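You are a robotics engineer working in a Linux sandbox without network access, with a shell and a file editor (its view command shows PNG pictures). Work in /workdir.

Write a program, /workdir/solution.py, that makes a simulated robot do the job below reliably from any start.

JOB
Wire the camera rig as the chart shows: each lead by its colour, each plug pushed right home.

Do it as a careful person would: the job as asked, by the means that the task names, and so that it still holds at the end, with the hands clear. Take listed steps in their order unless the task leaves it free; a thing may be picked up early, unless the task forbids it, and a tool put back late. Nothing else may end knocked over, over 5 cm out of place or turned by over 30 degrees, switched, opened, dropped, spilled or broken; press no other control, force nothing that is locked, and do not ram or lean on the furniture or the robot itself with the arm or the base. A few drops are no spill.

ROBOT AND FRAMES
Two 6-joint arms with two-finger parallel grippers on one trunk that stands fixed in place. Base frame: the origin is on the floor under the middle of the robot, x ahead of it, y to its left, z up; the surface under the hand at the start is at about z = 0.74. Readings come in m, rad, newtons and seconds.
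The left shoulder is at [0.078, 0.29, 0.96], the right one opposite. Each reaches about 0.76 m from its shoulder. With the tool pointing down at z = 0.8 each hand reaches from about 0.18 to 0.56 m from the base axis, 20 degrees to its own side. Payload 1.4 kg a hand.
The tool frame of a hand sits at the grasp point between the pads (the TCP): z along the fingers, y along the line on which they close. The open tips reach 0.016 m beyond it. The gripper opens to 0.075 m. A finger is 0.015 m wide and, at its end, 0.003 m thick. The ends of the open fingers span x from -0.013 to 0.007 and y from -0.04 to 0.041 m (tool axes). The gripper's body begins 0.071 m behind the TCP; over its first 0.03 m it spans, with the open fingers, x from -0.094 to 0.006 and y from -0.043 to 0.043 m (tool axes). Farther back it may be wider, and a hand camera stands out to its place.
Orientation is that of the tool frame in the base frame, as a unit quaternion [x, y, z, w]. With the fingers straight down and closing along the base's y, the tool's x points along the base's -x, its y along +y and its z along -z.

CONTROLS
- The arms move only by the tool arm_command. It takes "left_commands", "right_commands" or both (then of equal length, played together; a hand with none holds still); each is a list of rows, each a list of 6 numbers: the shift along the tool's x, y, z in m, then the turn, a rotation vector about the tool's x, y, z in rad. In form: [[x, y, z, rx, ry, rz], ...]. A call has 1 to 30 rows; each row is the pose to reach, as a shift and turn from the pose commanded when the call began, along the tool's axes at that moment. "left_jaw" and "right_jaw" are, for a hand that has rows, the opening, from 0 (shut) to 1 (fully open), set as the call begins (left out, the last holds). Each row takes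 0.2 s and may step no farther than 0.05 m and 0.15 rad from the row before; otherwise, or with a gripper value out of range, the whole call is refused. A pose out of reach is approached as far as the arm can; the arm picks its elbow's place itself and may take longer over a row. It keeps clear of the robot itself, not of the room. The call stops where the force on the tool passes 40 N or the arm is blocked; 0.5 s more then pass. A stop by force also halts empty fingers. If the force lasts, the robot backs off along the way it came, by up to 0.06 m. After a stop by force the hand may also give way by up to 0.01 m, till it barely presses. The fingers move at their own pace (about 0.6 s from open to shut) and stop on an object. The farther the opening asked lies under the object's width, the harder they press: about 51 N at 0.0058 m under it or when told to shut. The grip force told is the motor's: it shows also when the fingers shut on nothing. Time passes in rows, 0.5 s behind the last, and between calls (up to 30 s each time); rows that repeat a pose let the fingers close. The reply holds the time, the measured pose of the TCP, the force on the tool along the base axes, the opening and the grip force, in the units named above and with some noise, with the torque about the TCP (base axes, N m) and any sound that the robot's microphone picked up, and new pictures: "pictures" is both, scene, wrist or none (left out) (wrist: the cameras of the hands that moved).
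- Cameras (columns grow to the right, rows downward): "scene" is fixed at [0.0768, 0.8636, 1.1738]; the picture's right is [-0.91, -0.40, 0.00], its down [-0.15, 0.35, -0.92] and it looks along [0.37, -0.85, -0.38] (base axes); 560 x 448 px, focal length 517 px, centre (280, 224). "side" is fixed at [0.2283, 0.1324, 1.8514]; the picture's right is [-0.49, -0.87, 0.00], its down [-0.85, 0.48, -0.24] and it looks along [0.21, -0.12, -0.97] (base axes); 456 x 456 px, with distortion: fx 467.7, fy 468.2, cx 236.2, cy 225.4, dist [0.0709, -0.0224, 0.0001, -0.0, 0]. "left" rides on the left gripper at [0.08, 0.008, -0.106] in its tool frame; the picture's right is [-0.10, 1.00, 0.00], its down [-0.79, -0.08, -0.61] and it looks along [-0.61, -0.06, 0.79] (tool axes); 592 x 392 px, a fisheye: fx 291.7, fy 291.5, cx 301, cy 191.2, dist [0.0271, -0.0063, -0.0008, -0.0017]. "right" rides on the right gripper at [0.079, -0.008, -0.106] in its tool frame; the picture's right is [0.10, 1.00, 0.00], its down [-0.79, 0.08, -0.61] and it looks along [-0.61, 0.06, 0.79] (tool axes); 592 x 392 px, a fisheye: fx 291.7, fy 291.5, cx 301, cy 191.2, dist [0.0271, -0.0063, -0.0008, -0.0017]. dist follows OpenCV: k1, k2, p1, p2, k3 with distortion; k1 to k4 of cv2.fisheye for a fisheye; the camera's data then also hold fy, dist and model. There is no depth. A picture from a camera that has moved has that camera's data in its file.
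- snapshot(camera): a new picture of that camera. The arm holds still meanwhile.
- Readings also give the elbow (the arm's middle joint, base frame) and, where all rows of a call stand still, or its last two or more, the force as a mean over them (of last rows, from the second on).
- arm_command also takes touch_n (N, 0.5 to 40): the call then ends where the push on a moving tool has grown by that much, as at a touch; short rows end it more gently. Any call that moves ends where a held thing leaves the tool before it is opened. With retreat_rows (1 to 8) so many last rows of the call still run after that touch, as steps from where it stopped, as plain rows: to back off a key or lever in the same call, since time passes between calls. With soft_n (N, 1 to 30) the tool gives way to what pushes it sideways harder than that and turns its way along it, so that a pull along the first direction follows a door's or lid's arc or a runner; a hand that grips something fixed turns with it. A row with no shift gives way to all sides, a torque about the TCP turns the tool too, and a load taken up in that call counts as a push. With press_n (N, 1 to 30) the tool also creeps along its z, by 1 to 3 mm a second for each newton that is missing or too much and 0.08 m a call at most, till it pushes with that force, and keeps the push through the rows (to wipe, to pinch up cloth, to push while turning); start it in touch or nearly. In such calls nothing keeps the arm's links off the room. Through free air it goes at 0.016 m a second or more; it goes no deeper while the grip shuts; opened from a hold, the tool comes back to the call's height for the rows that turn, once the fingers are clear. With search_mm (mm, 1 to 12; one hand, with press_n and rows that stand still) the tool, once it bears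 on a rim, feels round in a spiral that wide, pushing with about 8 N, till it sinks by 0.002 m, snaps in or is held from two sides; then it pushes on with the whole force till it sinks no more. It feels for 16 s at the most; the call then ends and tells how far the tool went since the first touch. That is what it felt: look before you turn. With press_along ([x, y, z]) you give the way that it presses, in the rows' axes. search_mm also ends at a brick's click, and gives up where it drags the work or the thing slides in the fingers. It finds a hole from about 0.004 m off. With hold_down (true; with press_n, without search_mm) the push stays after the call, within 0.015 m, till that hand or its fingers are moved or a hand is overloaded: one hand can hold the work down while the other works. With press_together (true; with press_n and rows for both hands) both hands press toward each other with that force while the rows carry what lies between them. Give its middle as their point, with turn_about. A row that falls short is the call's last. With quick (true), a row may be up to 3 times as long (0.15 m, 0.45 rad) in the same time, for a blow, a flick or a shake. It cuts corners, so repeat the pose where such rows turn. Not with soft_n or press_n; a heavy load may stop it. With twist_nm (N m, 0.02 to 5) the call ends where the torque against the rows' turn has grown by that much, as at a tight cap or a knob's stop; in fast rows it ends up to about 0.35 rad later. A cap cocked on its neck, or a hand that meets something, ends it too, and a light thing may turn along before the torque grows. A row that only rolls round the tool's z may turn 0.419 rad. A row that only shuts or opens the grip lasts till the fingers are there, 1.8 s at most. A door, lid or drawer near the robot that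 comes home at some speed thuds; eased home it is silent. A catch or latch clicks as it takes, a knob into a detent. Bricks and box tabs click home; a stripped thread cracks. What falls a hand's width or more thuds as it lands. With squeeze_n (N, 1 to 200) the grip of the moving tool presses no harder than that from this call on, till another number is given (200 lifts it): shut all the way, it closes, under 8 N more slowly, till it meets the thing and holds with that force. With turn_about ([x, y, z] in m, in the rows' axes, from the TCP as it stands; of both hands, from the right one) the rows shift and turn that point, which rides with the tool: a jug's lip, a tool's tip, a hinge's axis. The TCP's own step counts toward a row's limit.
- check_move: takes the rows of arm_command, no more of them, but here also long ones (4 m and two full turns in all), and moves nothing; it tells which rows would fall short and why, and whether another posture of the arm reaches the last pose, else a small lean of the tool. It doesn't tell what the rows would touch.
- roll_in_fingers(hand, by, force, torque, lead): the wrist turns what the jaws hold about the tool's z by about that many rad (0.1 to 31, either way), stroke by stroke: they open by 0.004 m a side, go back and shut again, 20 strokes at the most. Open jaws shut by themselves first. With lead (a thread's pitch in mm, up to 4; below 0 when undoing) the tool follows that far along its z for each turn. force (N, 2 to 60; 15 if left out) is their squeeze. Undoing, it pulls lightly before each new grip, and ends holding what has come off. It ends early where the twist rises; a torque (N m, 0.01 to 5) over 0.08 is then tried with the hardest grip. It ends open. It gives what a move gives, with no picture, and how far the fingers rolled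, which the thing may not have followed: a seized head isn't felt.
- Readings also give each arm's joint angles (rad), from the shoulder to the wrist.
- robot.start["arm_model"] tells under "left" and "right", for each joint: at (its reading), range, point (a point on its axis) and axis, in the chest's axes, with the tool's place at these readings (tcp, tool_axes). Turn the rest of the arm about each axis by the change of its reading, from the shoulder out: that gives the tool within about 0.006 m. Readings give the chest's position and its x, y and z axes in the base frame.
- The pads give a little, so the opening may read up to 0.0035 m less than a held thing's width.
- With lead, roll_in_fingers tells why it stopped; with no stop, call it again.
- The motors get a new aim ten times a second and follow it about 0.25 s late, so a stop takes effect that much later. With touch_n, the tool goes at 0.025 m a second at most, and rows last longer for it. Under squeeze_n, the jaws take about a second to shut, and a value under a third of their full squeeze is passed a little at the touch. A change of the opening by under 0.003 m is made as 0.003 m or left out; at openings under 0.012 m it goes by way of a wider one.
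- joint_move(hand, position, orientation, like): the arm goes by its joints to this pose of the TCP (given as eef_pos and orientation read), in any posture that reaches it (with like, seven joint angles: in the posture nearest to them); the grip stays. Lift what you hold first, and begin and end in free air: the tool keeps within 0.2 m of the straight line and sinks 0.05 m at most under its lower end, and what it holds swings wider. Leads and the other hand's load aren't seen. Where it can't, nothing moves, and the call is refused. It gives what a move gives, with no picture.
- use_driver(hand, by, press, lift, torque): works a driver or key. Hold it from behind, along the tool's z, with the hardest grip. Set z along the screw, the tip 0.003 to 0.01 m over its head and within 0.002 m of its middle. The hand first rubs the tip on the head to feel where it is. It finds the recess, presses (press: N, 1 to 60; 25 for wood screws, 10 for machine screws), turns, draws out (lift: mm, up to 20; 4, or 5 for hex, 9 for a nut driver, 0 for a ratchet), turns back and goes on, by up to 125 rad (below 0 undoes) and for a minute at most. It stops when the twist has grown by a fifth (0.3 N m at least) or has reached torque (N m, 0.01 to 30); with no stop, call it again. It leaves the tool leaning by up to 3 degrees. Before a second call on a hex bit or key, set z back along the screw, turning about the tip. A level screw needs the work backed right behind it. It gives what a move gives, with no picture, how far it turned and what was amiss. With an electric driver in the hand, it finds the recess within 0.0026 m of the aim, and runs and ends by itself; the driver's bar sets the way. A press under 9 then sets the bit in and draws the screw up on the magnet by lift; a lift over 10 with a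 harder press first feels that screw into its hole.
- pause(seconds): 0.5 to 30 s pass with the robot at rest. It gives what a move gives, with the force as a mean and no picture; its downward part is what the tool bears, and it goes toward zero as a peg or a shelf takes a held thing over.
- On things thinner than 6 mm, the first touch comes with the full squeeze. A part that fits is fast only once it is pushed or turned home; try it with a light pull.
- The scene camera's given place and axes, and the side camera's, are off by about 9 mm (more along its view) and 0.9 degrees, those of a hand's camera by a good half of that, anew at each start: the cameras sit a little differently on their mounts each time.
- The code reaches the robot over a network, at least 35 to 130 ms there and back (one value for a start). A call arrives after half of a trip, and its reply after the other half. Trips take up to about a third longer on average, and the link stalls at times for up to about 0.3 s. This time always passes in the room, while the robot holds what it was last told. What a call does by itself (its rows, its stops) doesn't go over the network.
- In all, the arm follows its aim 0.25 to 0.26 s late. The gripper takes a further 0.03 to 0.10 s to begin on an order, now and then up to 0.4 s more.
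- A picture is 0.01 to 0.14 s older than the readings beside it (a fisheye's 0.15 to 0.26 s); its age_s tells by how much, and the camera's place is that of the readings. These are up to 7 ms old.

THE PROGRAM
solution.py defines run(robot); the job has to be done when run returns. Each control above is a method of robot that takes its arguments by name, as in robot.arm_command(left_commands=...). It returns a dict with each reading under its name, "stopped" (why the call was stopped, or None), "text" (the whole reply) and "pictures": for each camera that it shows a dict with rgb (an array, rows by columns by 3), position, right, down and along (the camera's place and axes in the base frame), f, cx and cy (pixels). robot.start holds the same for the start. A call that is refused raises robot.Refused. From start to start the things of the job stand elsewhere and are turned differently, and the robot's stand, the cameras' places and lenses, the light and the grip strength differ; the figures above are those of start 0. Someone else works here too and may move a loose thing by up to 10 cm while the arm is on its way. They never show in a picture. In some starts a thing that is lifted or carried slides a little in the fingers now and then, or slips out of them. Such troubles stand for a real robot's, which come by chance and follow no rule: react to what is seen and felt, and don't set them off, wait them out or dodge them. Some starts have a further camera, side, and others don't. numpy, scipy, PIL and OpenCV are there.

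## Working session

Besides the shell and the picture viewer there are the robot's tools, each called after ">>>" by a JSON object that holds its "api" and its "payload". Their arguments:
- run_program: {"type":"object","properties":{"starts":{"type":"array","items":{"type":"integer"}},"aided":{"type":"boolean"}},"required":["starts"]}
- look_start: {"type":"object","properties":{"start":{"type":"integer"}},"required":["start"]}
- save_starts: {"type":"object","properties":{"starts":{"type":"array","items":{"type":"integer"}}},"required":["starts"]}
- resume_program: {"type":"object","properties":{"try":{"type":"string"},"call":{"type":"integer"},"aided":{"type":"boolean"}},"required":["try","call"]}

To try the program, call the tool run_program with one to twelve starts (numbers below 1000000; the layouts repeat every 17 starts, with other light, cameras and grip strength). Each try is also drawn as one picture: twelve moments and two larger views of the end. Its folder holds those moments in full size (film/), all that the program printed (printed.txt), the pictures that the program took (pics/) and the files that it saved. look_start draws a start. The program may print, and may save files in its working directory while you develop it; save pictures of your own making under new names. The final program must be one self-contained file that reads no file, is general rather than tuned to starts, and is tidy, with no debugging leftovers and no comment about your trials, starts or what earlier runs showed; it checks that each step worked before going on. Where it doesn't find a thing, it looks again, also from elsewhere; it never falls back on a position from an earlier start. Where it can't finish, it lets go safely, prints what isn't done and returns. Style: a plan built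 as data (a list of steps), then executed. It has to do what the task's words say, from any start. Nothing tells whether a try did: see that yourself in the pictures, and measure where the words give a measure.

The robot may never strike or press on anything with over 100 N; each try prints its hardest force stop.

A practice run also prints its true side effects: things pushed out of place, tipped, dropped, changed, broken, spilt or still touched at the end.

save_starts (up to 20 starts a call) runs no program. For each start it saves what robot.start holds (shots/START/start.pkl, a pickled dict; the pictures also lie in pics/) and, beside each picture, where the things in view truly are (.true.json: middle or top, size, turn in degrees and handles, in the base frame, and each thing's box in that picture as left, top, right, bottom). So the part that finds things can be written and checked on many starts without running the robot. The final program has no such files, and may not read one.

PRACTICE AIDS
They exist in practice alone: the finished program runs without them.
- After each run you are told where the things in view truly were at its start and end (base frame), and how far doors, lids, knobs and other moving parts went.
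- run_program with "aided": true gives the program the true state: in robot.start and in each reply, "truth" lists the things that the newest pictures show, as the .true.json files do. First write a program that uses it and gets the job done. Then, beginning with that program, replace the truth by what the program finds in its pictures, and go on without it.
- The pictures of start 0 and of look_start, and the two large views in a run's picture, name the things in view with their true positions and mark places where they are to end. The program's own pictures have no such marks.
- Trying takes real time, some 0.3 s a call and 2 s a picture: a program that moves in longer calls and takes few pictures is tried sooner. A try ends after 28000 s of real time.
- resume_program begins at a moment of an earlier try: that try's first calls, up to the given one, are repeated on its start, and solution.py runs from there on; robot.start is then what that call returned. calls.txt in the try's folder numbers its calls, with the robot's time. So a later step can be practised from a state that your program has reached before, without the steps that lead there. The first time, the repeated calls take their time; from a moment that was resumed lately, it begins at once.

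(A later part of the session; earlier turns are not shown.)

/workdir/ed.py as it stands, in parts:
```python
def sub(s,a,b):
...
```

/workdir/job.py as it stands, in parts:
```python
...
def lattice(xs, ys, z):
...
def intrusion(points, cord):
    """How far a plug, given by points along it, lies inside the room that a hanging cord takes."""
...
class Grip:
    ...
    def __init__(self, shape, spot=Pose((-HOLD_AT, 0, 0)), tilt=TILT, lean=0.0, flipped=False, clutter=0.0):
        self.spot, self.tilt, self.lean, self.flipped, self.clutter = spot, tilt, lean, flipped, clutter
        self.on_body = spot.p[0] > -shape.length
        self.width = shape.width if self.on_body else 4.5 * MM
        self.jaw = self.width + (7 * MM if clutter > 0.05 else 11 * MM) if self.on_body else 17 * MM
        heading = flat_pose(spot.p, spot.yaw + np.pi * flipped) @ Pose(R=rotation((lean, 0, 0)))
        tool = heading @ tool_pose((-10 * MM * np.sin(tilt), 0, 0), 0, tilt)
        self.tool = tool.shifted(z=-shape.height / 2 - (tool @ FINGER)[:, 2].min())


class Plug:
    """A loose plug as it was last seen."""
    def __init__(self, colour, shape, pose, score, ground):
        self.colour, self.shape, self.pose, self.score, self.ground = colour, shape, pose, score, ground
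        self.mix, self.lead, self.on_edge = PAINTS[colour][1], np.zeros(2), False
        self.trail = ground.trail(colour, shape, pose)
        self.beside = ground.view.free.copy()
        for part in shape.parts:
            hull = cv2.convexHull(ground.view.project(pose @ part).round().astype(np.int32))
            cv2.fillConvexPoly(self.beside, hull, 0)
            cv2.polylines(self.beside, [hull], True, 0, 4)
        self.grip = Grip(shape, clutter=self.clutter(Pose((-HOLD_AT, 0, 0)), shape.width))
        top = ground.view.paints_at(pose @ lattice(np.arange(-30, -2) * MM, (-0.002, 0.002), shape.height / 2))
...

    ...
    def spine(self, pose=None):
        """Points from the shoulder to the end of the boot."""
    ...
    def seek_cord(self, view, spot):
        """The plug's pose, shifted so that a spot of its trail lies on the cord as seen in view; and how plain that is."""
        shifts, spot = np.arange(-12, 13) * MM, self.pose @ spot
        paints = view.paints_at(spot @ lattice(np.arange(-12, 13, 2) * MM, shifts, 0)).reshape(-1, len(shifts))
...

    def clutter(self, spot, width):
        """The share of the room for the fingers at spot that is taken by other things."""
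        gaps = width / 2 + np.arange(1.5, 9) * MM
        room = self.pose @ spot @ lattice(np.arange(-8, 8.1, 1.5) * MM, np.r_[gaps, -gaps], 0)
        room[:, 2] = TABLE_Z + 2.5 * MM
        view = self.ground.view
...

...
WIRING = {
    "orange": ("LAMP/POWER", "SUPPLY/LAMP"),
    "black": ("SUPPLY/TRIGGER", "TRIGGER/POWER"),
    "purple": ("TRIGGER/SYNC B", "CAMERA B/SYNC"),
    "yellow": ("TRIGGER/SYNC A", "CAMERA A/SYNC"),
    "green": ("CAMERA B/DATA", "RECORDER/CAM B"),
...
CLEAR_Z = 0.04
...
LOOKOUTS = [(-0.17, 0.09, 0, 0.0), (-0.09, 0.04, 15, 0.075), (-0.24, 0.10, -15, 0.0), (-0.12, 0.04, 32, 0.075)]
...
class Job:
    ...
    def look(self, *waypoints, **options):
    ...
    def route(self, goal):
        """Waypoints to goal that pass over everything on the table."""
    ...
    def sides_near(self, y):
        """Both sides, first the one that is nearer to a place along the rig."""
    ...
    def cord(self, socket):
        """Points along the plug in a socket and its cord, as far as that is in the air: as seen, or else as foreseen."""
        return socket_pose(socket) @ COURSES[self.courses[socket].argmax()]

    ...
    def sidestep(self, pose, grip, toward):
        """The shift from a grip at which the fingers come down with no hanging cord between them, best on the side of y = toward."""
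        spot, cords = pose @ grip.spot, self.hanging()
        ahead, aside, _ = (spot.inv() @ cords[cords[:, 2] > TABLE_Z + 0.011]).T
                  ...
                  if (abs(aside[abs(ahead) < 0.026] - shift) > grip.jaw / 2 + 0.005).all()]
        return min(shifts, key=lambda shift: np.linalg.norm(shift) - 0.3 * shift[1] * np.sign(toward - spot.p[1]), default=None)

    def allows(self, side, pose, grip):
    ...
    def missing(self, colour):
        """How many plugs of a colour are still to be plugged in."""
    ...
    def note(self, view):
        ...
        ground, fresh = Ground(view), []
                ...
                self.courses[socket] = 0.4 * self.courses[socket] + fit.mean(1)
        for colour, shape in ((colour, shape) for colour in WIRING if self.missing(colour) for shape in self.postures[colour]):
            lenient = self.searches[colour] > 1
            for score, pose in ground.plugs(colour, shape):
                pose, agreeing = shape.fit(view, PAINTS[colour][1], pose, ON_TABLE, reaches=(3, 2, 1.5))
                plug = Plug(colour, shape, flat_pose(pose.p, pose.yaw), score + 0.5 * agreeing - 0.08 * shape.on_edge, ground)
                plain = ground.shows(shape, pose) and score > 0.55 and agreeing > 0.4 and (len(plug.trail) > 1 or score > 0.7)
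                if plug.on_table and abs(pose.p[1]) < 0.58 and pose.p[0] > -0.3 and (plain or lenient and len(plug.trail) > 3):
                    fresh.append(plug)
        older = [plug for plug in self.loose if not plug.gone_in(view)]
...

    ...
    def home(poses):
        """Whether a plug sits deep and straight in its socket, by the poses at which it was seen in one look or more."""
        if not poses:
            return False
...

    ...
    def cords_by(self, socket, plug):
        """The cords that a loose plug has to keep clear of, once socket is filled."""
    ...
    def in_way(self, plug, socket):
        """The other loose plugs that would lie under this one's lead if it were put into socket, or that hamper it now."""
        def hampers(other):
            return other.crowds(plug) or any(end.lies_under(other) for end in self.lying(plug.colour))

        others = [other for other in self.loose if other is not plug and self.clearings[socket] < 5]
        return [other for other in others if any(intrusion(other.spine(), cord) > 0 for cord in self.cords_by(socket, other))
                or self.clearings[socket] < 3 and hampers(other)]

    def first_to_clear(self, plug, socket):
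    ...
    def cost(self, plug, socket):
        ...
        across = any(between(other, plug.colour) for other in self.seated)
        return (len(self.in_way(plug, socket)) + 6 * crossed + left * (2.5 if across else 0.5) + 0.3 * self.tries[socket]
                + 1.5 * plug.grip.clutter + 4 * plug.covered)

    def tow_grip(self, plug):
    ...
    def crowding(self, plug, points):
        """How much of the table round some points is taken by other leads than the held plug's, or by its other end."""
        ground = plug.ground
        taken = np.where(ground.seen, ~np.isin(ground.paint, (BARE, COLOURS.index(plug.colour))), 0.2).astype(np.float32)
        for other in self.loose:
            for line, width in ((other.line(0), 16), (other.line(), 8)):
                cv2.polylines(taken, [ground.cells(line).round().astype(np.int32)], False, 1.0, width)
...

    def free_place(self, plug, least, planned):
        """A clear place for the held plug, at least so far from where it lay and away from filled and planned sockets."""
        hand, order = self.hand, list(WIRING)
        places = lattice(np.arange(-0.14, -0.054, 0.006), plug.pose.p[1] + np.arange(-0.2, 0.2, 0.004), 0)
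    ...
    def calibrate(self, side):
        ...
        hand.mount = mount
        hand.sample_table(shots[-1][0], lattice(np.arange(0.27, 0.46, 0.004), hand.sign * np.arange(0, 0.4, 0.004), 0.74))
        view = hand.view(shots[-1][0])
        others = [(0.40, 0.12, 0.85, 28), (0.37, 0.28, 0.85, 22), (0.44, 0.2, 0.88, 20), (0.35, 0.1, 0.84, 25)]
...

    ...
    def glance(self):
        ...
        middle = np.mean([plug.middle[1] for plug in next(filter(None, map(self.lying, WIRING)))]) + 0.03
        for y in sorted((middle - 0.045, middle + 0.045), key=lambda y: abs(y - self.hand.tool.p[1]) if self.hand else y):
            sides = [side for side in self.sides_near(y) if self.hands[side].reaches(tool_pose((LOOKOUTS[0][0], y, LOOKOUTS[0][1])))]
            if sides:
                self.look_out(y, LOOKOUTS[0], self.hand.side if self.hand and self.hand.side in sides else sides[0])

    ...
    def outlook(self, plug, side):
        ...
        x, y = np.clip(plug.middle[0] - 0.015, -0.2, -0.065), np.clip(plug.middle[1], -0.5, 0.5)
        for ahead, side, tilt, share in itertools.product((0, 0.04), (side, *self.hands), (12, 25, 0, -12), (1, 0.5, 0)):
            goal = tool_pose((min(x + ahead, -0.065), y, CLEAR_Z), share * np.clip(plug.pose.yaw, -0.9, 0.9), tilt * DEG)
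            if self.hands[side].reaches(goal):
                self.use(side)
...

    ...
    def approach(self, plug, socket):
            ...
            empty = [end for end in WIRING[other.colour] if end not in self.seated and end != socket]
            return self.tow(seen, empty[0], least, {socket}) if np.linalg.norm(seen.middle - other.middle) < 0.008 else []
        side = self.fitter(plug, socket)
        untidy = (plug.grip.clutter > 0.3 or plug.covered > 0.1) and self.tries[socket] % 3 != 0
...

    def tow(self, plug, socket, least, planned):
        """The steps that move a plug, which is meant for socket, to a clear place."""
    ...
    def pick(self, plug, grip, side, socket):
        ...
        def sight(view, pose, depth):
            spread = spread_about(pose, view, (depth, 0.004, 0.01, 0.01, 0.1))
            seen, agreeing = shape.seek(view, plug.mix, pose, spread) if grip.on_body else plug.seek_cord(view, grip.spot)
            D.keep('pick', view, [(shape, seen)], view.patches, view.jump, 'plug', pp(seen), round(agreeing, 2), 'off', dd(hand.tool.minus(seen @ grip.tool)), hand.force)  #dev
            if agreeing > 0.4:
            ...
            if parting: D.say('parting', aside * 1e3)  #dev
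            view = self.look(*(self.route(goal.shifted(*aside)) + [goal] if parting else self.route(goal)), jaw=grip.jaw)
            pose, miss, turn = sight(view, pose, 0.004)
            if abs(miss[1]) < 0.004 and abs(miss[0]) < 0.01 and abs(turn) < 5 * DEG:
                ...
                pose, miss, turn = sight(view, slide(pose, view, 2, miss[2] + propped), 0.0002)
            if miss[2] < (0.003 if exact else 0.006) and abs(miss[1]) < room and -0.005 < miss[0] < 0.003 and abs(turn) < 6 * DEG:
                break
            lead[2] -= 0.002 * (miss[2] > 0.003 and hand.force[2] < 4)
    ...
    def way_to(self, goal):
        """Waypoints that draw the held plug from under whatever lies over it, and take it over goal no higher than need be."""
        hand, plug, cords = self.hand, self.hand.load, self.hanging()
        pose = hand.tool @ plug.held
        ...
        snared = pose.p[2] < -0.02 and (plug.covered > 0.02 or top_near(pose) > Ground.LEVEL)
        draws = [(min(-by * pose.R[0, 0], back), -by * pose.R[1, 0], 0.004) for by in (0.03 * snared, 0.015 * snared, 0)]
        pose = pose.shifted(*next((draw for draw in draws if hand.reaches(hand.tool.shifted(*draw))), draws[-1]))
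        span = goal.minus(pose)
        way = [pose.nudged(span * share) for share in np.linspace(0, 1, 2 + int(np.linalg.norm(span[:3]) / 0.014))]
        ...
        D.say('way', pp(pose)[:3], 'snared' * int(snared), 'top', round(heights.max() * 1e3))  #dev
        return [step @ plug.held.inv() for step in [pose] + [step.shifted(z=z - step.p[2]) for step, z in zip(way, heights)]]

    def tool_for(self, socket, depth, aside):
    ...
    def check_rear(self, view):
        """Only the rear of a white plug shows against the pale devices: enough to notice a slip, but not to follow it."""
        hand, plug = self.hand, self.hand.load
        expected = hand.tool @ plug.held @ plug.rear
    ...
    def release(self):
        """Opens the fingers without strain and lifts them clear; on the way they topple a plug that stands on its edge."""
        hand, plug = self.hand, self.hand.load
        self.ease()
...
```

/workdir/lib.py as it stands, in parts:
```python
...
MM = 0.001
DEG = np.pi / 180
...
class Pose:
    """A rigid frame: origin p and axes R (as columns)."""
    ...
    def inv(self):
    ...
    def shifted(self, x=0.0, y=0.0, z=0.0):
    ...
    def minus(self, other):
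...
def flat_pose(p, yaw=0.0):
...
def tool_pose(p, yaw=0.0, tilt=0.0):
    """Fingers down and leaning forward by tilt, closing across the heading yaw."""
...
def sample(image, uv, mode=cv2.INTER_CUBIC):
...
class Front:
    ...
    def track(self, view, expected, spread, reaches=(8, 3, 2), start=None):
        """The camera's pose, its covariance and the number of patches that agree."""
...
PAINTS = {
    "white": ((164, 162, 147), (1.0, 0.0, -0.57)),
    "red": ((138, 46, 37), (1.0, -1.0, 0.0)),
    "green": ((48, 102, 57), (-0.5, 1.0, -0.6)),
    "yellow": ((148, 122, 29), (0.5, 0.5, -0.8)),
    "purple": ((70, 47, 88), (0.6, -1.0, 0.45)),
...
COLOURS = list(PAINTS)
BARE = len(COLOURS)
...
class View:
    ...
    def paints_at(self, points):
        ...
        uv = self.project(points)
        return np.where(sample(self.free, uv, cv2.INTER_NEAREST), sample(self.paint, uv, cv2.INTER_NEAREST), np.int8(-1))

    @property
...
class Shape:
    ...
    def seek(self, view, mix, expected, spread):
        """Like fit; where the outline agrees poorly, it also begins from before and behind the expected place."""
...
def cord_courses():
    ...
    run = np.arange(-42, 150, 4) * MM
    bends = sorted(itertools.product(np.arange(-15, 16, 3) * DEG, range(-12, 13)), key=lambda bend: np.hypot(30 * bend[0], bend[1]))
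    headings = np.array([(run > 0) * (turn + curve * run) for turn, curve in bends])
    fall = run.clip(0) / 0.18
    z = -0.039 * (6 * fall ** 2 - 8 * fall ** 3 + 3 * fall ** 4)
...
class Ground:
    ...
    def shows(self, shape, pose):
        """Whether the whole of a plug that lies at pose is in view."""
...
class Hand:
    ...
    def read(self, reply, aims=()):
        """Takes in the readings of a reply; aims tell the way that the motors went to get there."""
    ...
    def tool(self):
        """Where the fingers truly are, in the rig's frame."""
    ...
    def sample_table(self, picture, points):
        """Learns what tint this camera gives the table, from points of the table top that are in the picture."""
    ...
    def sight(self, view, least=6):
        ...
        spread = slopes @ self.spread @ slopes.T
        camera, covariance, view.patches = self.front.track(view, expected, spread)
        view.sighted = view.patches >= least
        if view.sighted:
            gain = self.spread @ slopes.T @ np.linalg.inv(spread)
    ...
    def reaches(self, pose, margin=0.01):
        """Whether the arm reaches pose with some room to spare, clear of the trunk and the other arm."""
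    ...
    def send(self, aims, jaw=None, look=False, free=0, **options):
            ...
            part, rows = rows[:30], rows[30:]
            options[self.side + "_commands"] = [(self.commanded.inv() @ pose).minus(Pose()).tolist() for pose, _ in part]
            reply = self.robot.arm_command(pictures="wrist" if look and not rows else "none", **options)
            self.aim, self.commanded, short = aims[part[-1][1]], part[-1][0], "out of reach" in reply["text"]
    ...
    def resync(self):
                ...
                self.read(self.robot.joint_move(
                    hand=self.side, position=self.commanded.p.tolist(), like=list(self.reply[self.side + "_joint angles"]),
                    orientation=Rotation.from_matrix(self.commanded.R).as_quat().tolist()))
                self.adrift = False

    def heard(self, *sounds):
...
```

```bash
cd /workdir && cat ed.py && cp lib.py old/lib42_pre.py && cp job.py old/job42_pre.py && cp solution.py old/final_pre_tidy.py && cat > tidy14.py <<'EOF'
from ed import sub
s=open('lib.py').read()
s=sub(s,'''        return np.where(sample(self.free, uv, cv2.INTER_NEAREST), sample(self.paint, uv, cv2.INTER_NEAREST), np.int8(-1))
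''','''        free, paint = (sample(layer, uv, cv2.INTER_NEAREST) for layer in (self.free, self.paint))
        return np.where(free, paint, np.int8(-1))
''')
s=sub(s,'''    bends = sorted(itertools.product(np.arange(-15, 16, 3) * DEG, range(-12, 13)), key=lambda bend: np.hypot(30 * bend[0], bend[1]))
''','''    bends = sorted(itertools.product(np.arange(-15, 16, 3) * DEG, range(-12, 13)),
                   key=lambda bend: np.hypot(30 * bend[0], bend[1]))
''')
s=sub(s,'''            options[self.side + "_commands"] = [(self.commanded.inv() @ pose).minus(Pose()).tolist() for pose, _ in part]
''','''            steps = [(self.commanded.inv() @ pose).minus(Pose()) for pose, _ in part]
            options[self.side + "_commands"] = [step.tolist() for step in steps]
''')
s=sub(s,'''                    hand=self.side, position=self.commanded.p.tolist(), like=list(self.reply[self.side + "_joint angles"]),
                    orientation=Rotation.from_matrix(self.commanded.R).as_quat().tolist()))
''','''                    hand=self.side, position=self.commanded.p.tolist(),
                    orientation=Rotation.from_matrix(self.commanded.R).as_quat().tolist(),
                    like=list(self.reply[self.side + "_joint angles"])))
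''')
s=sub(s,'''        camera, covariance, view.patches = self.front.track(view, expected, spread)
        view.sighted = view.patches >= least
''','''        camera, covariance, patches = self.front.track(view, expected, spread)
        view.patches = patches  #dev
        view.sighted = patches >= least
''')
open('lib.py','w').write(s)

s=open('job.py').read()
s=sub(s,'''        self.spot, self.tilt, self.lean, self.flipped, self.clutter = spot, tilt, lean, flipped, clutter
''','''        self.spot, self.tilt, self.lean, self.clutter = spot, tilt, lean, clutter
        self.flipped = flipped  #dev
''')
s=sub(s,'''        self.mix, self.lead, self.on_edge = PAINTS[colour][1], np.zeros(2), False
''','''        self.mix, self.lead, self.on_edge = PAINTS[colour][1], np.zeros(2), False
        # Once it is in the fingers: its pose in the tool's frame, the grip used, its socket and how its rear looks.
        self.held = self.taken = self.socket = self.rear = None
''')
s=sub(s,'''        """The plug's pose, shifted so that a spot of its trail lies on the cord as seen in view; and how plain that is."""
''','''        """The plug's pose, shifted so that a spot of its trail lies on the cord in view; and how plain that is."""
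''')
s=sub(s,'''        gaps = width / 2 + np.arange(1.5, 9) * MM
        room = self.pose @ spot @ lattice(np.arange(-8, 8.1, 1.5) * MM, np.r_[gaps, -gaps], 0)
''','''        flank = width / 2 + np.arange(1.5, 9) * MM
        room = self.pose @ spot @ lattice(np.arange(-8, 8.1, 1.5) * MM, np.r_[flank, -flank], 0)
''')
s=sub(s,'''        """Points along the plug in a socket and its cord, as far as that is in the air: as seen, or else as foreseen."""
''','''        """Points along the plug in a socket and the hanging part of its cord: as seen, or else as foreseen."""
''')
s=sub(s,'''        """The shift from a grip at which the fingers come down with no hanging cord between them, best on the side of y = toward."""
''','''        """The shift from a grip at which the fingers come down with no hanging cord between them, or None.

        Shifts to the side of y = toward are preferred.
        """
''')
s=sub(s,'''        return min(shifts, key=lambda shift: np.linalg.norm(shift) - 0.3 * shift[1] * np.sign(toward - spot.p[1]), default=None)
''','''        way = np.sign(toward - spot.p[1])
        return min(shifts, key=lambda shift: np.linalg.norm(shift) - 0.3 * shift[1] * way, default=None)
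''')
s=sub(s,'''        for colour, shape in ((colour, shape) for colour in WIRING if self.missing(colour) for shape in self.postures[colour]):
''','''        sought = [(colour, shape) for colour in WIRING if self.missing(colour) for shape in self.postures[colour]]
        for colour, shape in sought:
''')
s=sub(s,'''                plug = Plug(colour, shape, flat_pose(pose.p, pose.yaw), score + 0.5 * agreeing - 0.08 * shape.on_edge, ground)
                plain = ground.shows(shape, pose) and score > 0.55 and agreeing > 0.4 and (len(plug.trail) > 1 or score > 0.7)
                if plug.on_table and abs(pose.p[1]) < 0.58 and pose.p[0] > -0.3 and (plain or lenient and len(plug.trail) > 3):
''','''                merit = score + 0.5 * agreeing - 0.08 * shape.on_edge
                plug = Plug(colour, shape, flat_pose(pose.p, pose.yaw), merit, ground)
                plain = (ground.shows(shape, pose) and score > 0.55 and agreeing > 0.4
                         and (len(plug.trail) > 1 or score > 0.7))
                placed = plug.on_table and abs(pose.p[1]) < 0.58 and pose.p[0] > -0.3
                if placed and (plain or lenient and len(plug.trail) > 3):
''')
s=sub(s,'''        """Whether a plug sits deep and straight in its socket, by the poses at which it was seen in one look or more."""
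''','''        """Whether a plug sits deep and straight in its socket, by the poses at which it was seen."""
''')
s=sub(s,'''        """The other loose plugs that would lie under this one's lead if it were put into socket, or that hamper it now."""
''','''        """The other loose plugs that hamper this one, or that would lie under its lead once it is in socket."""
''')
s=sub(s,'''        return [other for other in others if any(intrusion(other.spine(), cord) > 0 for cord in self.cords_by(socket, other))
''','''        return [other for other in others
                if any(intrusion(other.spine(), cord) > 0 for cord in self.cords_by(socket, other))
''')
s=sub(s,'''        return (len(self.in_way(plug, socket)) + 6 * crossed + left * (2.5 if across else 0.5) + 0.3 * self.tries[socket]
                + 1.5 * plug.grip.clutter + 4 * plug.covered)
''','''        return (len(self.in_way(plug, socket)) + 6 * crossed + left * (2.5 if across else 0.5)
                + 0.3 * self.tries[socket] + 1.5 * plug.grip.clutter + 4 * plug.covered)
''')
s=sub(s,'''        """How much of the table round some points is taken by other leads than the held plug's, or by its other end."""
        ground = plug.ground
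        taken = np.where(ground.seen, ~np.isin(ground.paint, (BARE, COLOURS.index(plug.colour))), 0.2).astype(np.float32)
''','''        """How much of the table round some points is taken by other leads than the held plug's, or by its other end."""
        ground = plug.ground
        foreign = ~np.isin(ground.paint, (BARE, COLOURS.index(plug.colour)))
        taken = np.where(ground.seen, foreign, 0.2).astype(np.float32)
''')
s=sub(s,'''        """A clear place for the held plug, at least so far from where it lay and away from filled and planned sockets."""
''','''        """A clear place for the held plug: at least so far from where it lay, away from filled and planned sockets."""
''')
s=sub(s,'''        hand.sample_table(shots[-1][0], lattice(np.arange(0.27, 0.46, 0.004), hand.sign * np.arange(0, 0.4, 0.004), 0.74))
''','''        table = lattice(np.arange(0.27, 0.46, 0.004), hand.sign * np.arange(0, 0.4, 0.004), 0.74)
        hand.sample_table(shots[-1][0], table)
''')
s=sub(s,'''        for y in sorted((middle - 0.045, middle + 0.045), key=lambda y: abs(y - self.hand.tool.p[1]) if self.hand else y):
            sides = [side for side in self.sides_near(y) if self.hands[side].reaches(tool_pose((LOOKOUTS[0][0], y, LOOKOUTS[0][1])))]
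''','''        (x, z, _, _), ys = LOOKOUTS[0], (middle - 0.045, middle + 0.045)
        for y in sorted(ys, key=lambda y: abs(y - self.hand.tool.p[1]) if self.hand else y):
            sides = [side for side in self.sides_near(y) if self.hands[side].reaches(tool_pose((x, y, z)))]
''')
s=sub(s,'''        for ahead, side, tilt, share in itertools.product((0, 0.04), (side, *self.hands), (12, 25, 0, -12), (1, 0.5, 0)):
            goal = tool_pose((min(x + ahead, -0.065), y, CLEAR_Z), share * np.clip(plug.pose.yaw, -0.9, 0.9), tilt * DEG)
''','''        sides, yaw = (side, *self.hands), np.clip(plug.pose.yaw, -0.9, 0.9)
        for ahead, side, tilt, share in itertools.product((0, 0.04), sides, (12, 25, 0, -12), (1, 0.5, 0)):
            goal = tool_pose((min(x + ahead, -0.065), y, CLEAR_Z), share * yaw, tilt * DEG)
''')
s=sub(s,'''            return self.tow(seen, empty[0], least, {socket}) if np.linalg.norm(seen.middle - other.middle) < 0.008 else []
''','''            unmoved = np.linalg.norm(seen.middle - other.middle) < 0.008
            return self.tow(seen, empty[0], least, {socket}) if unmoved else []
''')
s=sub(s,'''            seen, agreeing = shape.seek(view, plug.mix, pose, spread) if grip.on_body else plug.seek_cord(view, grip.spot)
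''','''            seen, agreeing = (shape.seek(view, plug.mix, pose, spread) if grip.on_body
                              else plug.seek_cord(view, grip.spot))
''')
s=sub(s,'''            view = self.look(*(self.route(goal.shifted(*aside)) + [goal] if parting else self.route(goal)), jaw=grip.jaw)
''','''            way = self.route(goal.shifted(*aside)) + [goal] if parting else self.route(goal)
            view = self.look(*way, jaw=grip.jaw)
''')
s=sub(s,'''            if miss[2] < (0.003 if exact else 0.006) and abs(miss[1]) < room and -0.005 < miss[0] < 0.003 and abs(turn) < 6 * DEG:
''','''            down = miss[2] < (0.003 if exact else 0.006)
            if down and abs(miss[1]) < room and -0.005 < miss[0] < 0.003 and abs(turn) < 6 * DEG:
''')
s=sub(s,'''        """Waypoints that draw the held plug from under whatever lies over it, and take it over goal no higher than need be."""
''','''        """Waypoints that draw the held plug from under what lies on it and over goal, no higher than need be."""
''')
s=sub(s,'''        draws = [(min(-by * pose.R[0, 0], back), -by * pose.R[1, 0], 0.004) for by in (0.03 * snared, 0.015 * snared, 0)]
''','''        draws = [(min(-by * pose.R[0, 0], back), -by * pose.R[1, 0], 0.004)
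                 for by in (0.03 * snared, 0.015 * snared, 0)]
''')
s=sub(s,'''        return [step @ plug.held.inv() for step in [pose] + [step.shifted(z=z - step.p[2]) for step, z in zip(way, heights)]]
''','''        raised = [step.shifted(z=z - step.p[2]) for step, z in zip(way, heights)]
        return [step @ plug.held.inv() for step in [pose] + raised]
''')
s=sub(s,'''        """Only the rear of a white plug shows against the pale devices: enough to notice a slip, but not to follow it."""
''','''        """Only a white plug's rear shows against the pale devices: enough to notice a slip, but not to follow it."""
''')
s=sub(s,'''        """Opens the fingers without strain and lifts them clear; on the way they topple a plug that stands on its edge."""
''','''        """Opens the fingers without strain and lifts them clear; on the way they lay flat a plug that is on edge."""
''')
open('job.py','w').write(s)
EOF
python tidy14.py && python build.py final && python -m py_compile solution.py && awk 'length>120 {print FNR": "length": "$0}' solution.py; wc -l solution.py; grep -n "#dev\|D\.\(say\|keep\)\|open(\|truth" solution.py; diff old/final_pre_tidy.py solution.py | grep -c '^[<>]'
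```

```text
def sub(s,a,b):
    assert s.count(a)==1,(s.count(a),a); return s.replace(a,b)
def between(s,a,b,new):
    assert s.count(a)==1,(s.count(a),a)
    i=s.index(a); j=s.index(b,i); return s[:i]+new+s[j:]
1925 solution.py
103
```

>>> {"api": "run_program", "payload": {"starts": [408,409,410,411,412,413,414,415,416,417,418,419], "aided": false}}

```text
start 408: the program ran to its end; ended at 662 s after 279 calls; force stops 0; side effects: none; picture: runs/044_start408/film.png
truly, at the start (base frame, m): white lead middle [0.351, 0.457, 0.743]; white plug middle [0.471, 0.444, 0.747], turned -108.0 degrees; white plug middle [0.456, 0.397, 0.747], turned -108.0 degrees; red lead middle [0.331, 0.251, 0.743]; red plug middle [0.441, 0.293, 0.746], turned -80.0 degrees; red plug middle [0.45, 0.243, 0.746], turned -80.0 degrees; green lead middle [0.268, 0.178, 0.743]; green plug middle [0.388, 0.183, 0.746], turned -98.0 degrees; green plug middle [0.379, 0.135, 0.746], turned -101.0 degrees; yellow lead middle [0.364, 0.003, 0.744]; yellow plug middle [0.484, 0.027, 0.746], turned -90.0 degrees; yellow plug middle [0.48, -0.022, 0.746], turned -91.0 degrees; purple lead middle [0.342, -0.049, 0.744]; purple plug middle [0.461, -0.072, 0.746], turned -108.0 degrees; purple plug middle [0.441, -0.117, 0.746], turned -114.0 degrees; black lead middle [0.289, -0.21, 0.743]
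truly, at the end (base frame, m): white lead middle [0.41, 0.339, 0.762]; white plug middle [0.525, 0.385, 0.781], turned -90.0 degrees; white plug middle [0.525, 0.295, 0.782], turned -90.0 degrees; red lead middle [0.411, 0.182, 0.764]; red plug middle [0.523, 0.245, 0.782], turned -90.0 degrees; red plug middle [0.523, 0.121, 0.782], turned -90.0 degrees; green lead middle [0.416, 0.105, 0.763]; green plug middle [0.523, 0.195, 0.782], turned -90.0 degrees; green plug middle [0.523, 0.016, 0.781], turned -90.0 degrees; yellow lead middle [0.416, -0.011, 0.761]; yellow plug middle [0.525, 0.079, 0.781], turned -89.0 degrees; yellow plug middle [0.525, -0.098, 0.781], turned -90.0 degrees; purple lead middle [0.411, -0.083, 0.762]; purple plug middle [0.525, -0.026, 0.781], turned -90.0 degrees; purple plug middle [0.525, -0.143, 0.781], turned -90.0 degrees; black lead middle [0.409, -0.228, 0.761]
All plugs are in.

start 409: the program ran to its end; ended at 797 s after 329 calls; force stops 0; side effects: none; picture: runs/044_start409/film.png
truly, at the start (base frame, m): white lead middle [0.356, 0.372, 0.743]; white plug middle [0.468, 0.418, 0.747], turned -79.0 degrees; white plug middle [0.477, 0.369, 0.747], turned -79.0 degrees; red lead middle [0.296, 0.201, 0.743]; red plug middle [0.409, 0.24, 0.746], turned -83.0 degrees; red plug middle [0.415, 0.19, 0.746], turned -83.0 degrees; green lead middle [0.4, 0.06, 0.743]; green plug middle [0.485, 0.144, 0.746], turned -58.0 degrees; green plug middle [0.512, 0.101, 0.746], turned -58.0 degrees; yellow lead middle [0.381, 0.009, 0.746]; yellow plug middle [0.501, 0.019, 0.746], turned -98.0 degrees; yellow plug middle [0.494, -0.031, 0.746], turned -98.0 degrees; purple lead middle [0.248,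 -0.063, 0.743]; purple plug middle [0.354, -0.005, 0.746], turned -73.0 degrees; purple plug middle [0.369, -0.052, 0.746], turned -73.0 degrees; black lead middle [0.398, -0.204, 0.743]
truly, at the end (base frame, m): white lead middle [0.41, 0.339, 0.763]; white plug middle [0.525, 0.385, 0.782], turned -91.0 degrees; white plug middle [0.525, 0.295, 0.782], turned -90.0 degrees; red lead middle [0.411, 0.182, 0.762]; red plug middle [0.523, 0.245, 0.781], turned -90.0 degrees; red plug middle [0.523, 0.121, 0.781], turned -90.0 degrees; green lead middle [0.416, 0.104, 0.761]; green plug middle [0.523, 0.195, 0.78], turned -90.0 degrees; green plug middle [0.523, 0.016, 0.781], turned -90.0 degrees; yellow lead middle [0.416, -0.011, 0.762]; yellow plug middle [0.525, 0.079, 0.781], turned -90.0 degrees; yellow plug middle [0.525, -0.098, 0.781], turned -90.0 degrees; purple lead middle [0.411, -0.086, 0.761]; purple plug middle [0.525, -0.026, 0.781], turned -90.0 degrees; purple plug middle [0.525, -0.143, 0.781], turned -90.0 degrees; black lead middle [0.409, -0.229, 0.761]
All plugs are in.

start 410: the program ran to its end; ended at 730 s after 311 calls; force stops 0; side effects: none; picture: runs/044_start410/film.png
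truly, at the start (base frame, m): white lead middle [0.387, 0.411, 0.743]; white plug middle [0.5, 0.453, 0.747], turned -82.0 degrees; white plug middle [0.507, 0.403, 0.747], turned -82.0 degrees; red lead middle [0.385, 0.229, 0.743]; red plug middle [0.494, 0.276, 0.746], turned -79.0 degrees; red plug middle [0.504, 0.227, 0.746], turned -79.0 degrees; green lead middle [0.327, 0.121, 0.743]; green plug middle [0.437, 0.165, 0.746], turned -80.0 degrees; green plug middle [0.446, 0.116, 0.746], turned -80.0 degrees; yellow lead middle [0.298, -0.025, 0.743]; yellow plug middle [0.408, 0.027, 0.746], turned -76.0 degrees; yellow plug middle [0.419, -0.021, 0.746], turned -76.0 degrees; purple lead middle [0.295, -0.126, 0.744]; purple plug middle [0.394, -0.053, 0.746], turned -68.0 degrees; purple plug middle [0.421, -0.131, 0.747], turned -76.0 degrees; black lead middle [0.368, -0.185, 0.743]
truly, at the end (base frame, m): white lead middle [0.41, 0.339, 0.761]; white plug middle [0.525, 0.385, 0.781], turned -90.0 degrees; white plug middle [0.525, 0.295, 0.781], turned -90.0 degrees; red lead middle [0.411, 0.182, 0.762]; red plug middle [0.523, 0.245, 0.781], turned -90.0 degrees; red plug middle [0.523, 0.121, 0.781], turned -90.0 degrees; green lead middle [0.416, 0.105, 0.762]; green plug middle [0.523, 0.195, 0.781], turned -90.0 degrees; green plug middle [0.523, 0.016, 0.781], turned -90.0 degrees; yellow lead middle [0.416, -0.011, 0.762]; yellow plug middle [0.525, 0.079, 0.781], turned -90.0 degrees; yellow plug middle [0.525, -0.098, 0.781], turned -90.0 degrees; purple lead middle [0.411, -0.086, 0.761]; purple plug middle [0.525, -0.026, 0.781], turned -90.0 degrees; purple plug middle [0.525, -0.143, 0.781], turned -90.0 degrees; black lead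 middle [0.409, -0.228, 0.761]
insert: the plug has shifted in the fingers
All plugs are in.

start 411: the program ran to its end; ended at 762 s after 329 calls; force stops 1, the hardest at 40 N; side effects: none; picture: runs/044_start411/film.png
truly, at the start (base frame, m): white lead middle [0.296, 0.477, 0.743]; white plug middle [0.416, 0.478, 0.747], turned -102.0 degrees; white plug middle [0.406, 0.429, 0.747], turned -102.0 degrees; red lead middle [0.3, 0.362, 0.743]; red plug middle [0.422, 0.348, 0.746], turned -105.0 degrees; red plug middle [0.398, 0.301, 0.746], turned -105.0 degrees; green lead middle [0.322, 0.276, 0.743]; green plug middle [0.435, 0.237, 0.746], turned -113.0 degrees; green plug middle [0.409, 0.197, 0.746], turned -124.0 degrees; yellow lead middle [0.332, 0.142, 0.743]; yellow plug middle [0.453, 0.139, 0.746], turned -103.0 degrees; yellow plug middle [0.441, 0.091, 0.746], turned -103.0 degrees; purple lead middle [0.295, -0.014, 0.743]; purple plug middle [0.416, -0.023, 0.746], turned -106.0 degrees; purple plug middle [0.402, -0.071, 0.746], turned -106.0 degrees; black lead middle [0.391, -0.118, 0.743]
truly, at the end (base frame, m): white lead middle [0.41, 0.439, 0.761]; white plug middle [0.525, 0.485, 0.781], turned -90.0 degrees; white plug middle [0.525, 0.395, 0.781], turned -90.0 degrees; red lead middle [0.411, 0.282, 0.761]; red plug middle [0.523, 0.345, 0.78], turned -90.0 degrees; red plug middle [0.523, 0.221, 0.781], turned -90.0 degrees; green lead middle [0.416, 0.205, 0.761]; green plug middle [0.523, 0.295, 0.781], turned -90.0 degrees; green plug middle [0.523, 0.116, 0.781], turned -90.0 degrees; yellow lead middle [0.416, 0.09, 0.762]; yellow plug middle [0.525, 0.179, 0.781], turned -90.0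 degrees; yellow plug middle [0.525, 0.002, 0.781], turned -91.0 degrees; purple lead middle [0.411, 0.016, 0.761]; purple plug middle [0.525, 0.074, 0.781], turned -90.0 degrees; purple plug middle [0.525, -0.043, 0.781], turned -90.0 degrees; black lead middle [0.409, -0.127, 0.76]
pick: the fingers do not get down beside the plug
pick: the fingers do not get down beside the plug
All plugs are in.

start 412: the program ran to its end; ended at 758 s after 329 calls; force stops 1, the hardest at 40 N; side effects: none; picture: runs/044_start412/film.png
truly, at the start (base frame, m): white lead middle [0.302, 0.376, 0.743]; white plug middle [0.422, 0.372, 0.747], turned -103.0 degrees; white plug middle [0.411, 0.324, 0.747], turned -105.0 degrees; red lead middle [0.355, 0.296, 0.743]; red plug middle [0.472, 0.271, 0.746], turned -115.0 degrees; red plug middle [0.451, 0.226, 0.746], turned -115.0 degrees; green lead middle [0.384, 0.157, 0.743]; green plug middle [0.503, 0.152, 0.746], turned -105.0 degrees; green plug middle [0.49, 0.103, 0.746], turned -105.0 degrees; yellow lead middle [0.377, -0.041, 0.743]; yellow plug middle [0.474, 0.031, 0.746], turned -65.0 degrees; yellow plug middle [0.496, -0.014, 0.746], turned -66.0 degrees; purple lead middle [0.308, -0.127, 0.745]; purple plug middle [0.428, -0.135, 0.746], turned 88.0 degrees; purple plug middle [0.409, -0.177, 0.747], turned 57.0 degrees; black lead middle [0.279, -0.226, 0.743]
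truly, at the end (base frame, m): white lead middle [0.41, 0.341, 0.762]; white plug middle [0.525, 0.385, 0.781], turned -90.0 degrees; white plug middle [0.525, 0.295, 0.781], turned -90.0 degrees; red lead middle [0.411, 0.182, 0.761]; red plug middle [0.523, 0.245, 0.781], turned -90.0 degrees; red plug middle [0.523, 0.121, 0.781], turned -90.0 degrees; green lead middle [0.416, 0.105, 0.761]; green plug middle [0.523, 0.195, 0.781], turned -90.0 degrees; green plug middle [0.523, 0.016, 0.781], turned -90.0 degrees; yellow lead middle [0.415, -0.012, 0.763]; yellow plug middle [0.525, 0.079, 0.781], turned -90.0 degrees; yellow plug middle [0.524, -0.098, 0.781], turned -90.0 degrees; purple lead middle [0.422, -0.086, 0.766]; purple plug middle [0.525, -0.026, 0.781], turned 91.0 degrees; purple plug middle [0.525, -0.143, 0.781], turned 90.0 degrees; black lead middle [0.409, -0.229, 0.761]
All plugs are in.

start 413: the program ran to its end; ended at 747 s after 314 calls; force stops 0; side effects: none; picture: runs/044_start413/film.png
truly, at the start (base frame, m): white lead middle [0.332, 0.391, 0.743]; white plug middle [0.446, 0.351, 0.747], turned -121.0 degrees; white plug middle [0.42, 0.308, 0.747], turned -121.0 degrees; red lead middle [0.382, 0.144, 0.745]; red plug middle [0.459, 0.236, 0.746], turned -53.0 degrees; red plug middle [0.487, 0.195, 0.746], turned -52.0 degrees; green lead middle [0.358, 0.105, 0.743]; green plug middle [0.48, 0.1, 0.746], turned -101.0 degrees; green plug middle [0.465, 0.068, 0.746], turned -94.0 degrees; yellow lead middle [0.305, -0.049, 0.743]; yellow plug middle [0.411, 0.011, 0.746], turned -72.0 degrees; yellow plug middle [0.426, -0.037, 0.746], turned -72.0 degrees; purple lead middle [0.394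, -0.079, 0.743]; purple plug middle [0.511, -0.037, 0.746], turned -95.0 degrees; purple plug middle [0.507, -0.087, 0.746], turned -95.0 degrees; black lead middle [0.313, -0.25, 0.743]
truly, at the end (base frame, m): white lead middle [0.41, 0.338, 0.761]; white plug middle [0.525, 0.385, 0.781], turned -90.0 degrees; white plug middle [0.525, 0.295, 0.781], turned -90.0 degrees; red lead middle [0.411, 0.182, 0.761]; red plug middle [0.523, 0.245, 0.781], turned -90.0 degrees; red plug middle [0.523, 0.121, 0.781], turned -90.0 degrees; green lead middle [0.416, 0.105, 0.761]; green plug middle [0.523, 0.195, 0.781], turned -90.0 degrees; green plug middle [0.523, 0.016, 0.78], turned -90.0 degrees; yellow lead middle [0.416, -0.011, 0.761]; yellow plug middle [0.525, 0.079, 0.781], turned -90.0 degrees; yellow plug middle [0.525, -0.098, 0.781], turned -90.0 degrees; purple lead middle [0.413, -0.101, 0.761]; purple plug middle [0.525, -0.026, 0.781], turned -90.0 degrees; purple plug middle [0.525, -0.143, 0.781], turned -90.0 degrees; black lead middle [0.409, -0.228, 0.761]
All plugs are in.

start 414: the program ran to its end; ended at 1617 s after 601 calls; force stops 0; side effects: none; picture: runs/044_start414/film.png
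truly, at the start (base frame, m): white lead middle [0.382, 0.366, 0.743]; white plug middle [0.503, 0.366, 0.747], turned -102.0 degrees; white plug middle [0.492, 0.317, 0.747], turned -102.0 degrees; red lead middle [0.363, 0.26, 0.743]; red plug middle [0.482, 0.25, 0.746], turned -107.0 degrees; red plug middle [0.467, 0.202, 0.746], turned -107.0 degrees; green lead middle [0.337, 0.05, 0.743]; green plug middle [0.431, 0.123, 0.746], turned -66.0 degrees; green plug middle [0.452, 0.078, 0.746], turned -65.0 degrees; yellow lead middle [0.279, 0.023, 0.746]; yellow plug middle [0.397, 0.013, 0.747], turned -106.0 degrees; yellow plug middle [0.385, -0.042, 0.746], turned -114.0 degrees; purple lead middle [0.382, -0.143, 0.747]; purple plug middle [0.472, -0.075, 0.747], turned 133.0 degrees; purple plug middle [0.497, -0.112, 0.746], turned 102.0 degrees; black lead middle [0.392, -0.214, 0.744]
truly, at the end (base frame, m): white lead middle [0.41, 0.339, 0.763]; white plug middle [0.525, 0.385, 0.782], turned -90.0 degrees; white plug middle [0.525, 0.295, 0.782], turned -90.0 degrees; red lead middle [0.411, 0.182, 0.762]; red plug middle [0.523, 0.245, 0.781], turned -90.0 degrees; red plug middle [0.523, 0.121, 0.781], turned -90.0 degrees; green lead middle [0.416, 0.019, 0.762]; green plug middle [0.517, -0.014, 0.792], turned -148.0 degrees; green plug middle [0.523, 0.015, 0.781], turned -89.0 degrees; yellow lead middle [0.428, -0.021, 0.764]; yellow plug middle [0.525, 0.078, 0.781], turned -89.0 degrees; yellow plug middle [0.525, -0.098, 0.781], turned -90.0 degrees; purple lead middle [0.424, -0.1, 0.767]; purple plug middle [0.525, -0.026, 0.781], turned 91.0 degrees; purple plug middle [0.525, -0.143, 0.781], turned 90.0 degrees; black lead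 middle [0.42, -0.189, 0.762]
Not plugged in: CAMERA B/SYNC, RECORDER/CAM B

start 415: the program ran to its end; ended at 605 s after 252 calls; force stops 0; side effects: none; picture: runs/044_start415/film.png
truly, at the start (base frame, m): white lead middle [0.373, 0.437, 0.743]; white plug middle [0.491, 0.459, 0.747], turned -91.0 degrees; white plug middle [0.49, 0.409, 0.747], turned -91.0 degrees; red lead middle [0.328, 0.265, 0.743]; red plug middle [0.447, 0.263, 0.746], turned -103.0 degrees; red plug middle [0.435, 0.214, 0.746], turned -103.0 degrees; green lead middle [0.306, 0.144, 0.743]; green plug middle [0.425, 0.148, 0.746], turned -101.0 degrees; green plug middle [0.416, 0.098, 0.746], turned -101.0 degrees; yellow lead middle [0.267, -0.03, 0.743]; yellow plug middle [0.366, 0.04, 0.746], turned -67.0 degrees; yellow plug middle [0.386, -0.007, 0.746], turned -67.0 degrees; purple lead middle [0.293, -0.13, 0.743]; purple plug middle [0.4, -0.074, 0.746], turned -74.0 degrees; purple plug middle [0.414, -0.122, 0.746], turned -74.0 degrees; black lead middle [0.345, -0.228, 0.743]
truly, at the end (base frame, m): white lead middle [0.41, 0.339, 0.761]; white plug middle [0.525, 0.385, 0.781], turned -90.0 degrees; white plug middle [0.525, 0.295, 0.781], turned -90.0 degrees; red lead middle [0.411, 0.182, 0.761]; red plug middle [0.523, 0.245, 0.78], turned -90.0 degrees; red plug middle [0.523, 0.121, 0.781], turned -90.0 degrees; green lead middle [0.416, 0.105, 0.761]; green plug middle [0.523, 0.195, 0.78], turned -90.0 degrees; green plug middle [0.523, 0.016, 0.78], turned -90.0 degrees; yellow lead middle [0.416, -0.011, 0.761]; yellow plug middle [0.525, 0.079, 0.781], turned -90.0 degrees; yellow plug middle [0.525, -0.098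, 0.781], turned -90.0 degrees; purple lead middle [0.411, -0.085, 0.761]; purple plug middle [0.525, -0.026, 0.781], turned -90.0 degrees; purple plug middle [0.525, -0.143, 0.781], turned -90.0 degrees; black lead middle [0.409, -0.227, 0.761]
All plugs are in.

start 416: the program ran to its end; ended at 792 s after 330 calls; force stops 1, the hardest at 40 N; side effects: none; picture: runs/044_start416/film.png
truly, at the start (base frame, m): white lead middle [0.39, 0.445, 0.743]; white plug middle [0.511, 0.448, 0.747], turned -101.0 degrees; white plug middle [0.501, 0.399, 0.747], turned -101.0 degrees; red lead middle [0.303, 0.25, 0.744]; red plug middle [0.422, 0.28, 0.746], turned -85.0 degrees; red plug middle [0.416, 0.237, 0.746], turned -83.0 degrees; green lead middle [0.362, 0.211, 0.743]; green plug middle [0.48, 0.178, 0.746], turned -120.0 degrees; green plug middle [0.45, 0.136, 0.746], turned -108.0 degrees; yellow lead middle [0.327, 0.005, 0.744]; yellow plug middle [0.447, 0.042, 0.746], turned -82.0 degrees; yellow plug middle [0.442, -0.011, 0.746], turned -83.0 degrees; purple lead middle [0.315, -0.054, 0.744]; purple plug middle [0.433, -0.05, 0.746], turned -101.0 degrees; purple plug middle [0.429, -0.101, 0.746], turned -100.0 degrees; black lead middle [0.291, -0.33, 0.743]
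truly, at the end (base frame, m): white lead middle [0.41, 0.339, 0.762]; white plug middle [0.525, 0.385, 0.782], turned -90.0 degrees; white plug middle [0.525, 0.295, 0.781], turned -90.0 degrees; red lead middle [0.411, 0.182, 0.762]; red plug middle [0.523, 0.245, 0.781], turned -90.0 degrees; red plug middle [0.523, 0.121, 0.781], turned -90.0 degrees; green lead middle [0.416, 0.106, 0.762]; green plug middle [0.523, 0.195, 0.781], turned -90.0 degrees; green plug middle [0.523, 0.016, 0.781], turned -91.0 degrees; yellow lead middle [0.417, -0.017, 0.763]; yellow plug middle [0.525, 0.079, 0.781], turned -90.0 degrees; yellow plug middle [0.525, -0.098, 0.781], turned -90.0 degrees; purple lead middle [0.42, -0.09, 0.763]; purple plug middle [0.525, -0.026, 0.781], turned -90.0 degrees; purple plug middle [0.525, -0.143, 0.781], turned -90.0 degrees; black lead middle [0.411, -0.244, 0.762]
All plugs are in.

start 417: the program ran to its end; ended at 663 s after 283 calls; force stops 0; side effects: none; picture: runs/044_start417/film.png
truly, at the start (base frame, m): white lead middle [0.37, 0.228, 0.744]; white plug middle [0.472, 0.293, 0.747], turned -71.0 degrees; white plug middle [0.489, 0.246, 0.747], turned -70.0 degrees; red lead middle [0.387, 0.188, 0.743]; red plug middle [0.509, 0.192, 0.746], turned -103.0 degrees; red plug middle [0.493, 0.142, 0.746], turned -97.0 degrees; green lead middle [0.332, 0.078, 0.743]; green plug middle [0.449, 0.053, 0.746], turned -114.0 degrees; green plug middle [0.429, 0.008, 0.746], turned -114.0 degrees; yellow lead middle [0.285, -0.032, 0.743]; yellow plug middle [0.404, -0.053, 0.746], turned -112.0 degrees; yellow plug middle [0.386, -0.099, 0.746], turned -112.0 degrees; purple lead middle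 [0.371, -0.128, 0.743]; purple plug middle [0.491, -0.143, 0.746], turned -110.0 degrees; purple plug middle [0.474, -0.19, 0.746], turned -110.0 degrees; black lead middle [0.371, -0.327, 0.743]
truly, at the end (base frame, m): white lead middle [0.419, 0.206, 0.764]; white plug middle [0.525, 0.284, 0.782], turned -89.0 degrees; white plug middle [0.525, 0.194, 0.782], turned -90.0 degrees; red lead middle [0.413, 0.097, 0.763]; red plug middle [0.523, 0.145, 0.781], turned -90.0 degrees; red plug middle [0.523, 0.021, 0.781], turned -90.0 degrees; green lead middle [0.416, 0.005, 0.762]; green plug middle [0.523, 0.095, 0.781], turned -90.0 degrees; green plug middle [0.523, -0.084, 0.781], turned -90.0 degrees; yellow lead middle [0.416, -0.11, 0.762]; yellow plug middle [0.525, -0.021, 0.781], turned -90.0 degrees; yellow plug middle [0.525, -0.198, 0.781], turned -90.0 degrees; purple lead middle [0.411, -0.187, 0.761]; purple plug middle [0.525, -0.126, 0.781], turned -90.0 degrees; purple plug middle [0.525, -0.243, 0.781], turned -90.0 degrees; black lead middle [0.409, -0.328, 0.763]
pick: the fingers do not get down beside the plug
All plugs are in.

start 418: the program ran to its end; ended at 734 s after 305 calls; force stops 0; side effects: none; picture: runs/044_start418/film.png
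truly, at the start (base frame, m): white lead middle [0.374, 0.473, 0.743]; white plug middle [0.494, 0.456, 0.747], turned -110.0 degrees; white plug middle [0.476, 0.409, 0.747], turned -110.0 degrees; red lead middle [0.402, 0.252, 0.744]; red plug middle [0.489, 0.333, 0.746], turned -59.0 degrees; red plug middle [0.515, 0.29, 0.746], turned -59.0 degrees; green lead middle [0.358, 0.193, 0.743]; green plug middle [0.474, 0.198, 0.746], turned -98.0 degrees; green plug middle [0.47, 0.151, 0.746], turned -100.0 degrees; yellow lead middle [0.367, 0.117, 0.743]; yellow plug middle [0.486, 0.095, 0.746], turned -113.0 degrees; yellow plug middle [0.467, 0.048, 0.746], turned -113.0 degrees; purple lead middle [0.262, -0.146, 0.743]; purple plug middle [0.372, -0.095, 0.746], turned -77.0 degrees; purple plug middle [0.383, -0.144, 0.746], turned -77.0 degrees; black lead middle [0.366, -0.226, 0.743]
truly, at the end (base frame, m): white lead middle [0.41, 0.339, 0.762]; white plug middle [0.525, 0.385, 0.781], turned -90.0 degrees; white plug middle [0.525, 0.295, 0.782], turned -90.0 degrees; red lead middle [0.414, 0.164, 0.765]; red plug middle [0.523, 0.244, 0.782], turned -89.0 degrees; red plug middle [0.523, 0.121, 0.781], turned -90.0 degrees; green lead middle [0.424, 0.098, 0.763]; green plug middle [0.523, 0.195, 0.781], turned -90.0 degrees; green plug middle [0.523, 0.016, 0.781], turned -90.0 degrees; yellow lead middle [0.416, -0.01, 0.761]; yellow plug middle [0.525, 0.079, 0.781], turned -89.0 degrees; yellow plug middle [0.525, -0.098, 0.781], turned -90.0 degrees; purple lead middle [0.411, -0.086, 0.761]; purple plug middle [0.525, -0.026, 0.781], turned -90.0 degrees; purple plug middle [0.525, -0.143, 0.781], turned -90.0 degrees; black lead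 middle [0.41, -0.217, 0.758]
All plugs are in.

start 419: the program ran to its end; ended at 1004 s after 411 calls; force stops 1, the hardest at 40 N; side effects: none; picture: runs/044_start419/film.png
truly, at the start (base frame, m): white lead middle [0.32, 0.342, 0.744]; white plug middle [0.438, 0.364, 0.747], turned -91.0 degrees; white plug middle [0.438, 0.32, 0.747], turned -89.0 degrees; red lead middle [0.35, 0.287, 0.744]; red plug middle [0.467, 0.268, 0.746], turned -109.0 degrees; red plug middle [0.45, 0.222, 0.746], turned -111.0 degrees; green lead middle [0.353, 0.099, 0.743]; green plug middle [0.458, 0.155, 0.746], turned -74.0 degrees; green plug middle [0.471, 0.106, 0.746], turned -74.0 degrees; yellow lead middle [0.342, 0.013, 0.743]; yellow plug middle [0.462, 0.022, 0.746], turned -98.0 degrees; yellow plug middle [0.456, -0.028, 0.746], turned -98.0 degrees; purple lead middle [0.358, -0.085, 0.743]; purple plug middle [0.476, -0.115, 0.746], turned -116.0 degrees; purple plug middle [0.454, -0.16, 0.746], turned -116.0 degrees; black lead middle [0.362, -0.274, 0.743]
truly, at the end (base frame, m): white lead middle [0.41, 0.339, 0.762]; white plug middle [0.525, 0.385, 0.781], turned -90.0 degrees; white plug middle [0.525, 0.295, 0.782], turned -90.0 degrees; red lead middle [0.411, 0.182, 0.762]; red plug middle [0.523, 0.245, 0.781], turned -90.0 degrees; red plug middle [0.523, 0.121, 0.781], turned -90.0 degrees; green lead middle [0.416, 0.105, 0.761]; green plug middle [0.523, 0.195, 0.781], turned -90.0 degrees; green plug middle [0.523, 0.016, 0.78], turned -90.0 degrees; yellow lead middle [0.416, -0.011, 0.761]; yellow plug middle [0.525, 0.078, 0.781], turned -89.0 degrees; yellow plug middle [0.525, -0.098, 0.781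], turned -90.0 degrees; purple lead middle [0.411, -0.083, 0.761]; purple plug middle [0.525, -0.026, 0.781], turned -90.0 degrees; purple plug middle [0.525, -0.143, 0.781], turned -90.0 degrees; black lead middle [0.409, -0.229, 0.762]
pick: the fingers do not get down beside the plug
pick: the fingers do not get down beside the plug
All plugs are in.
```

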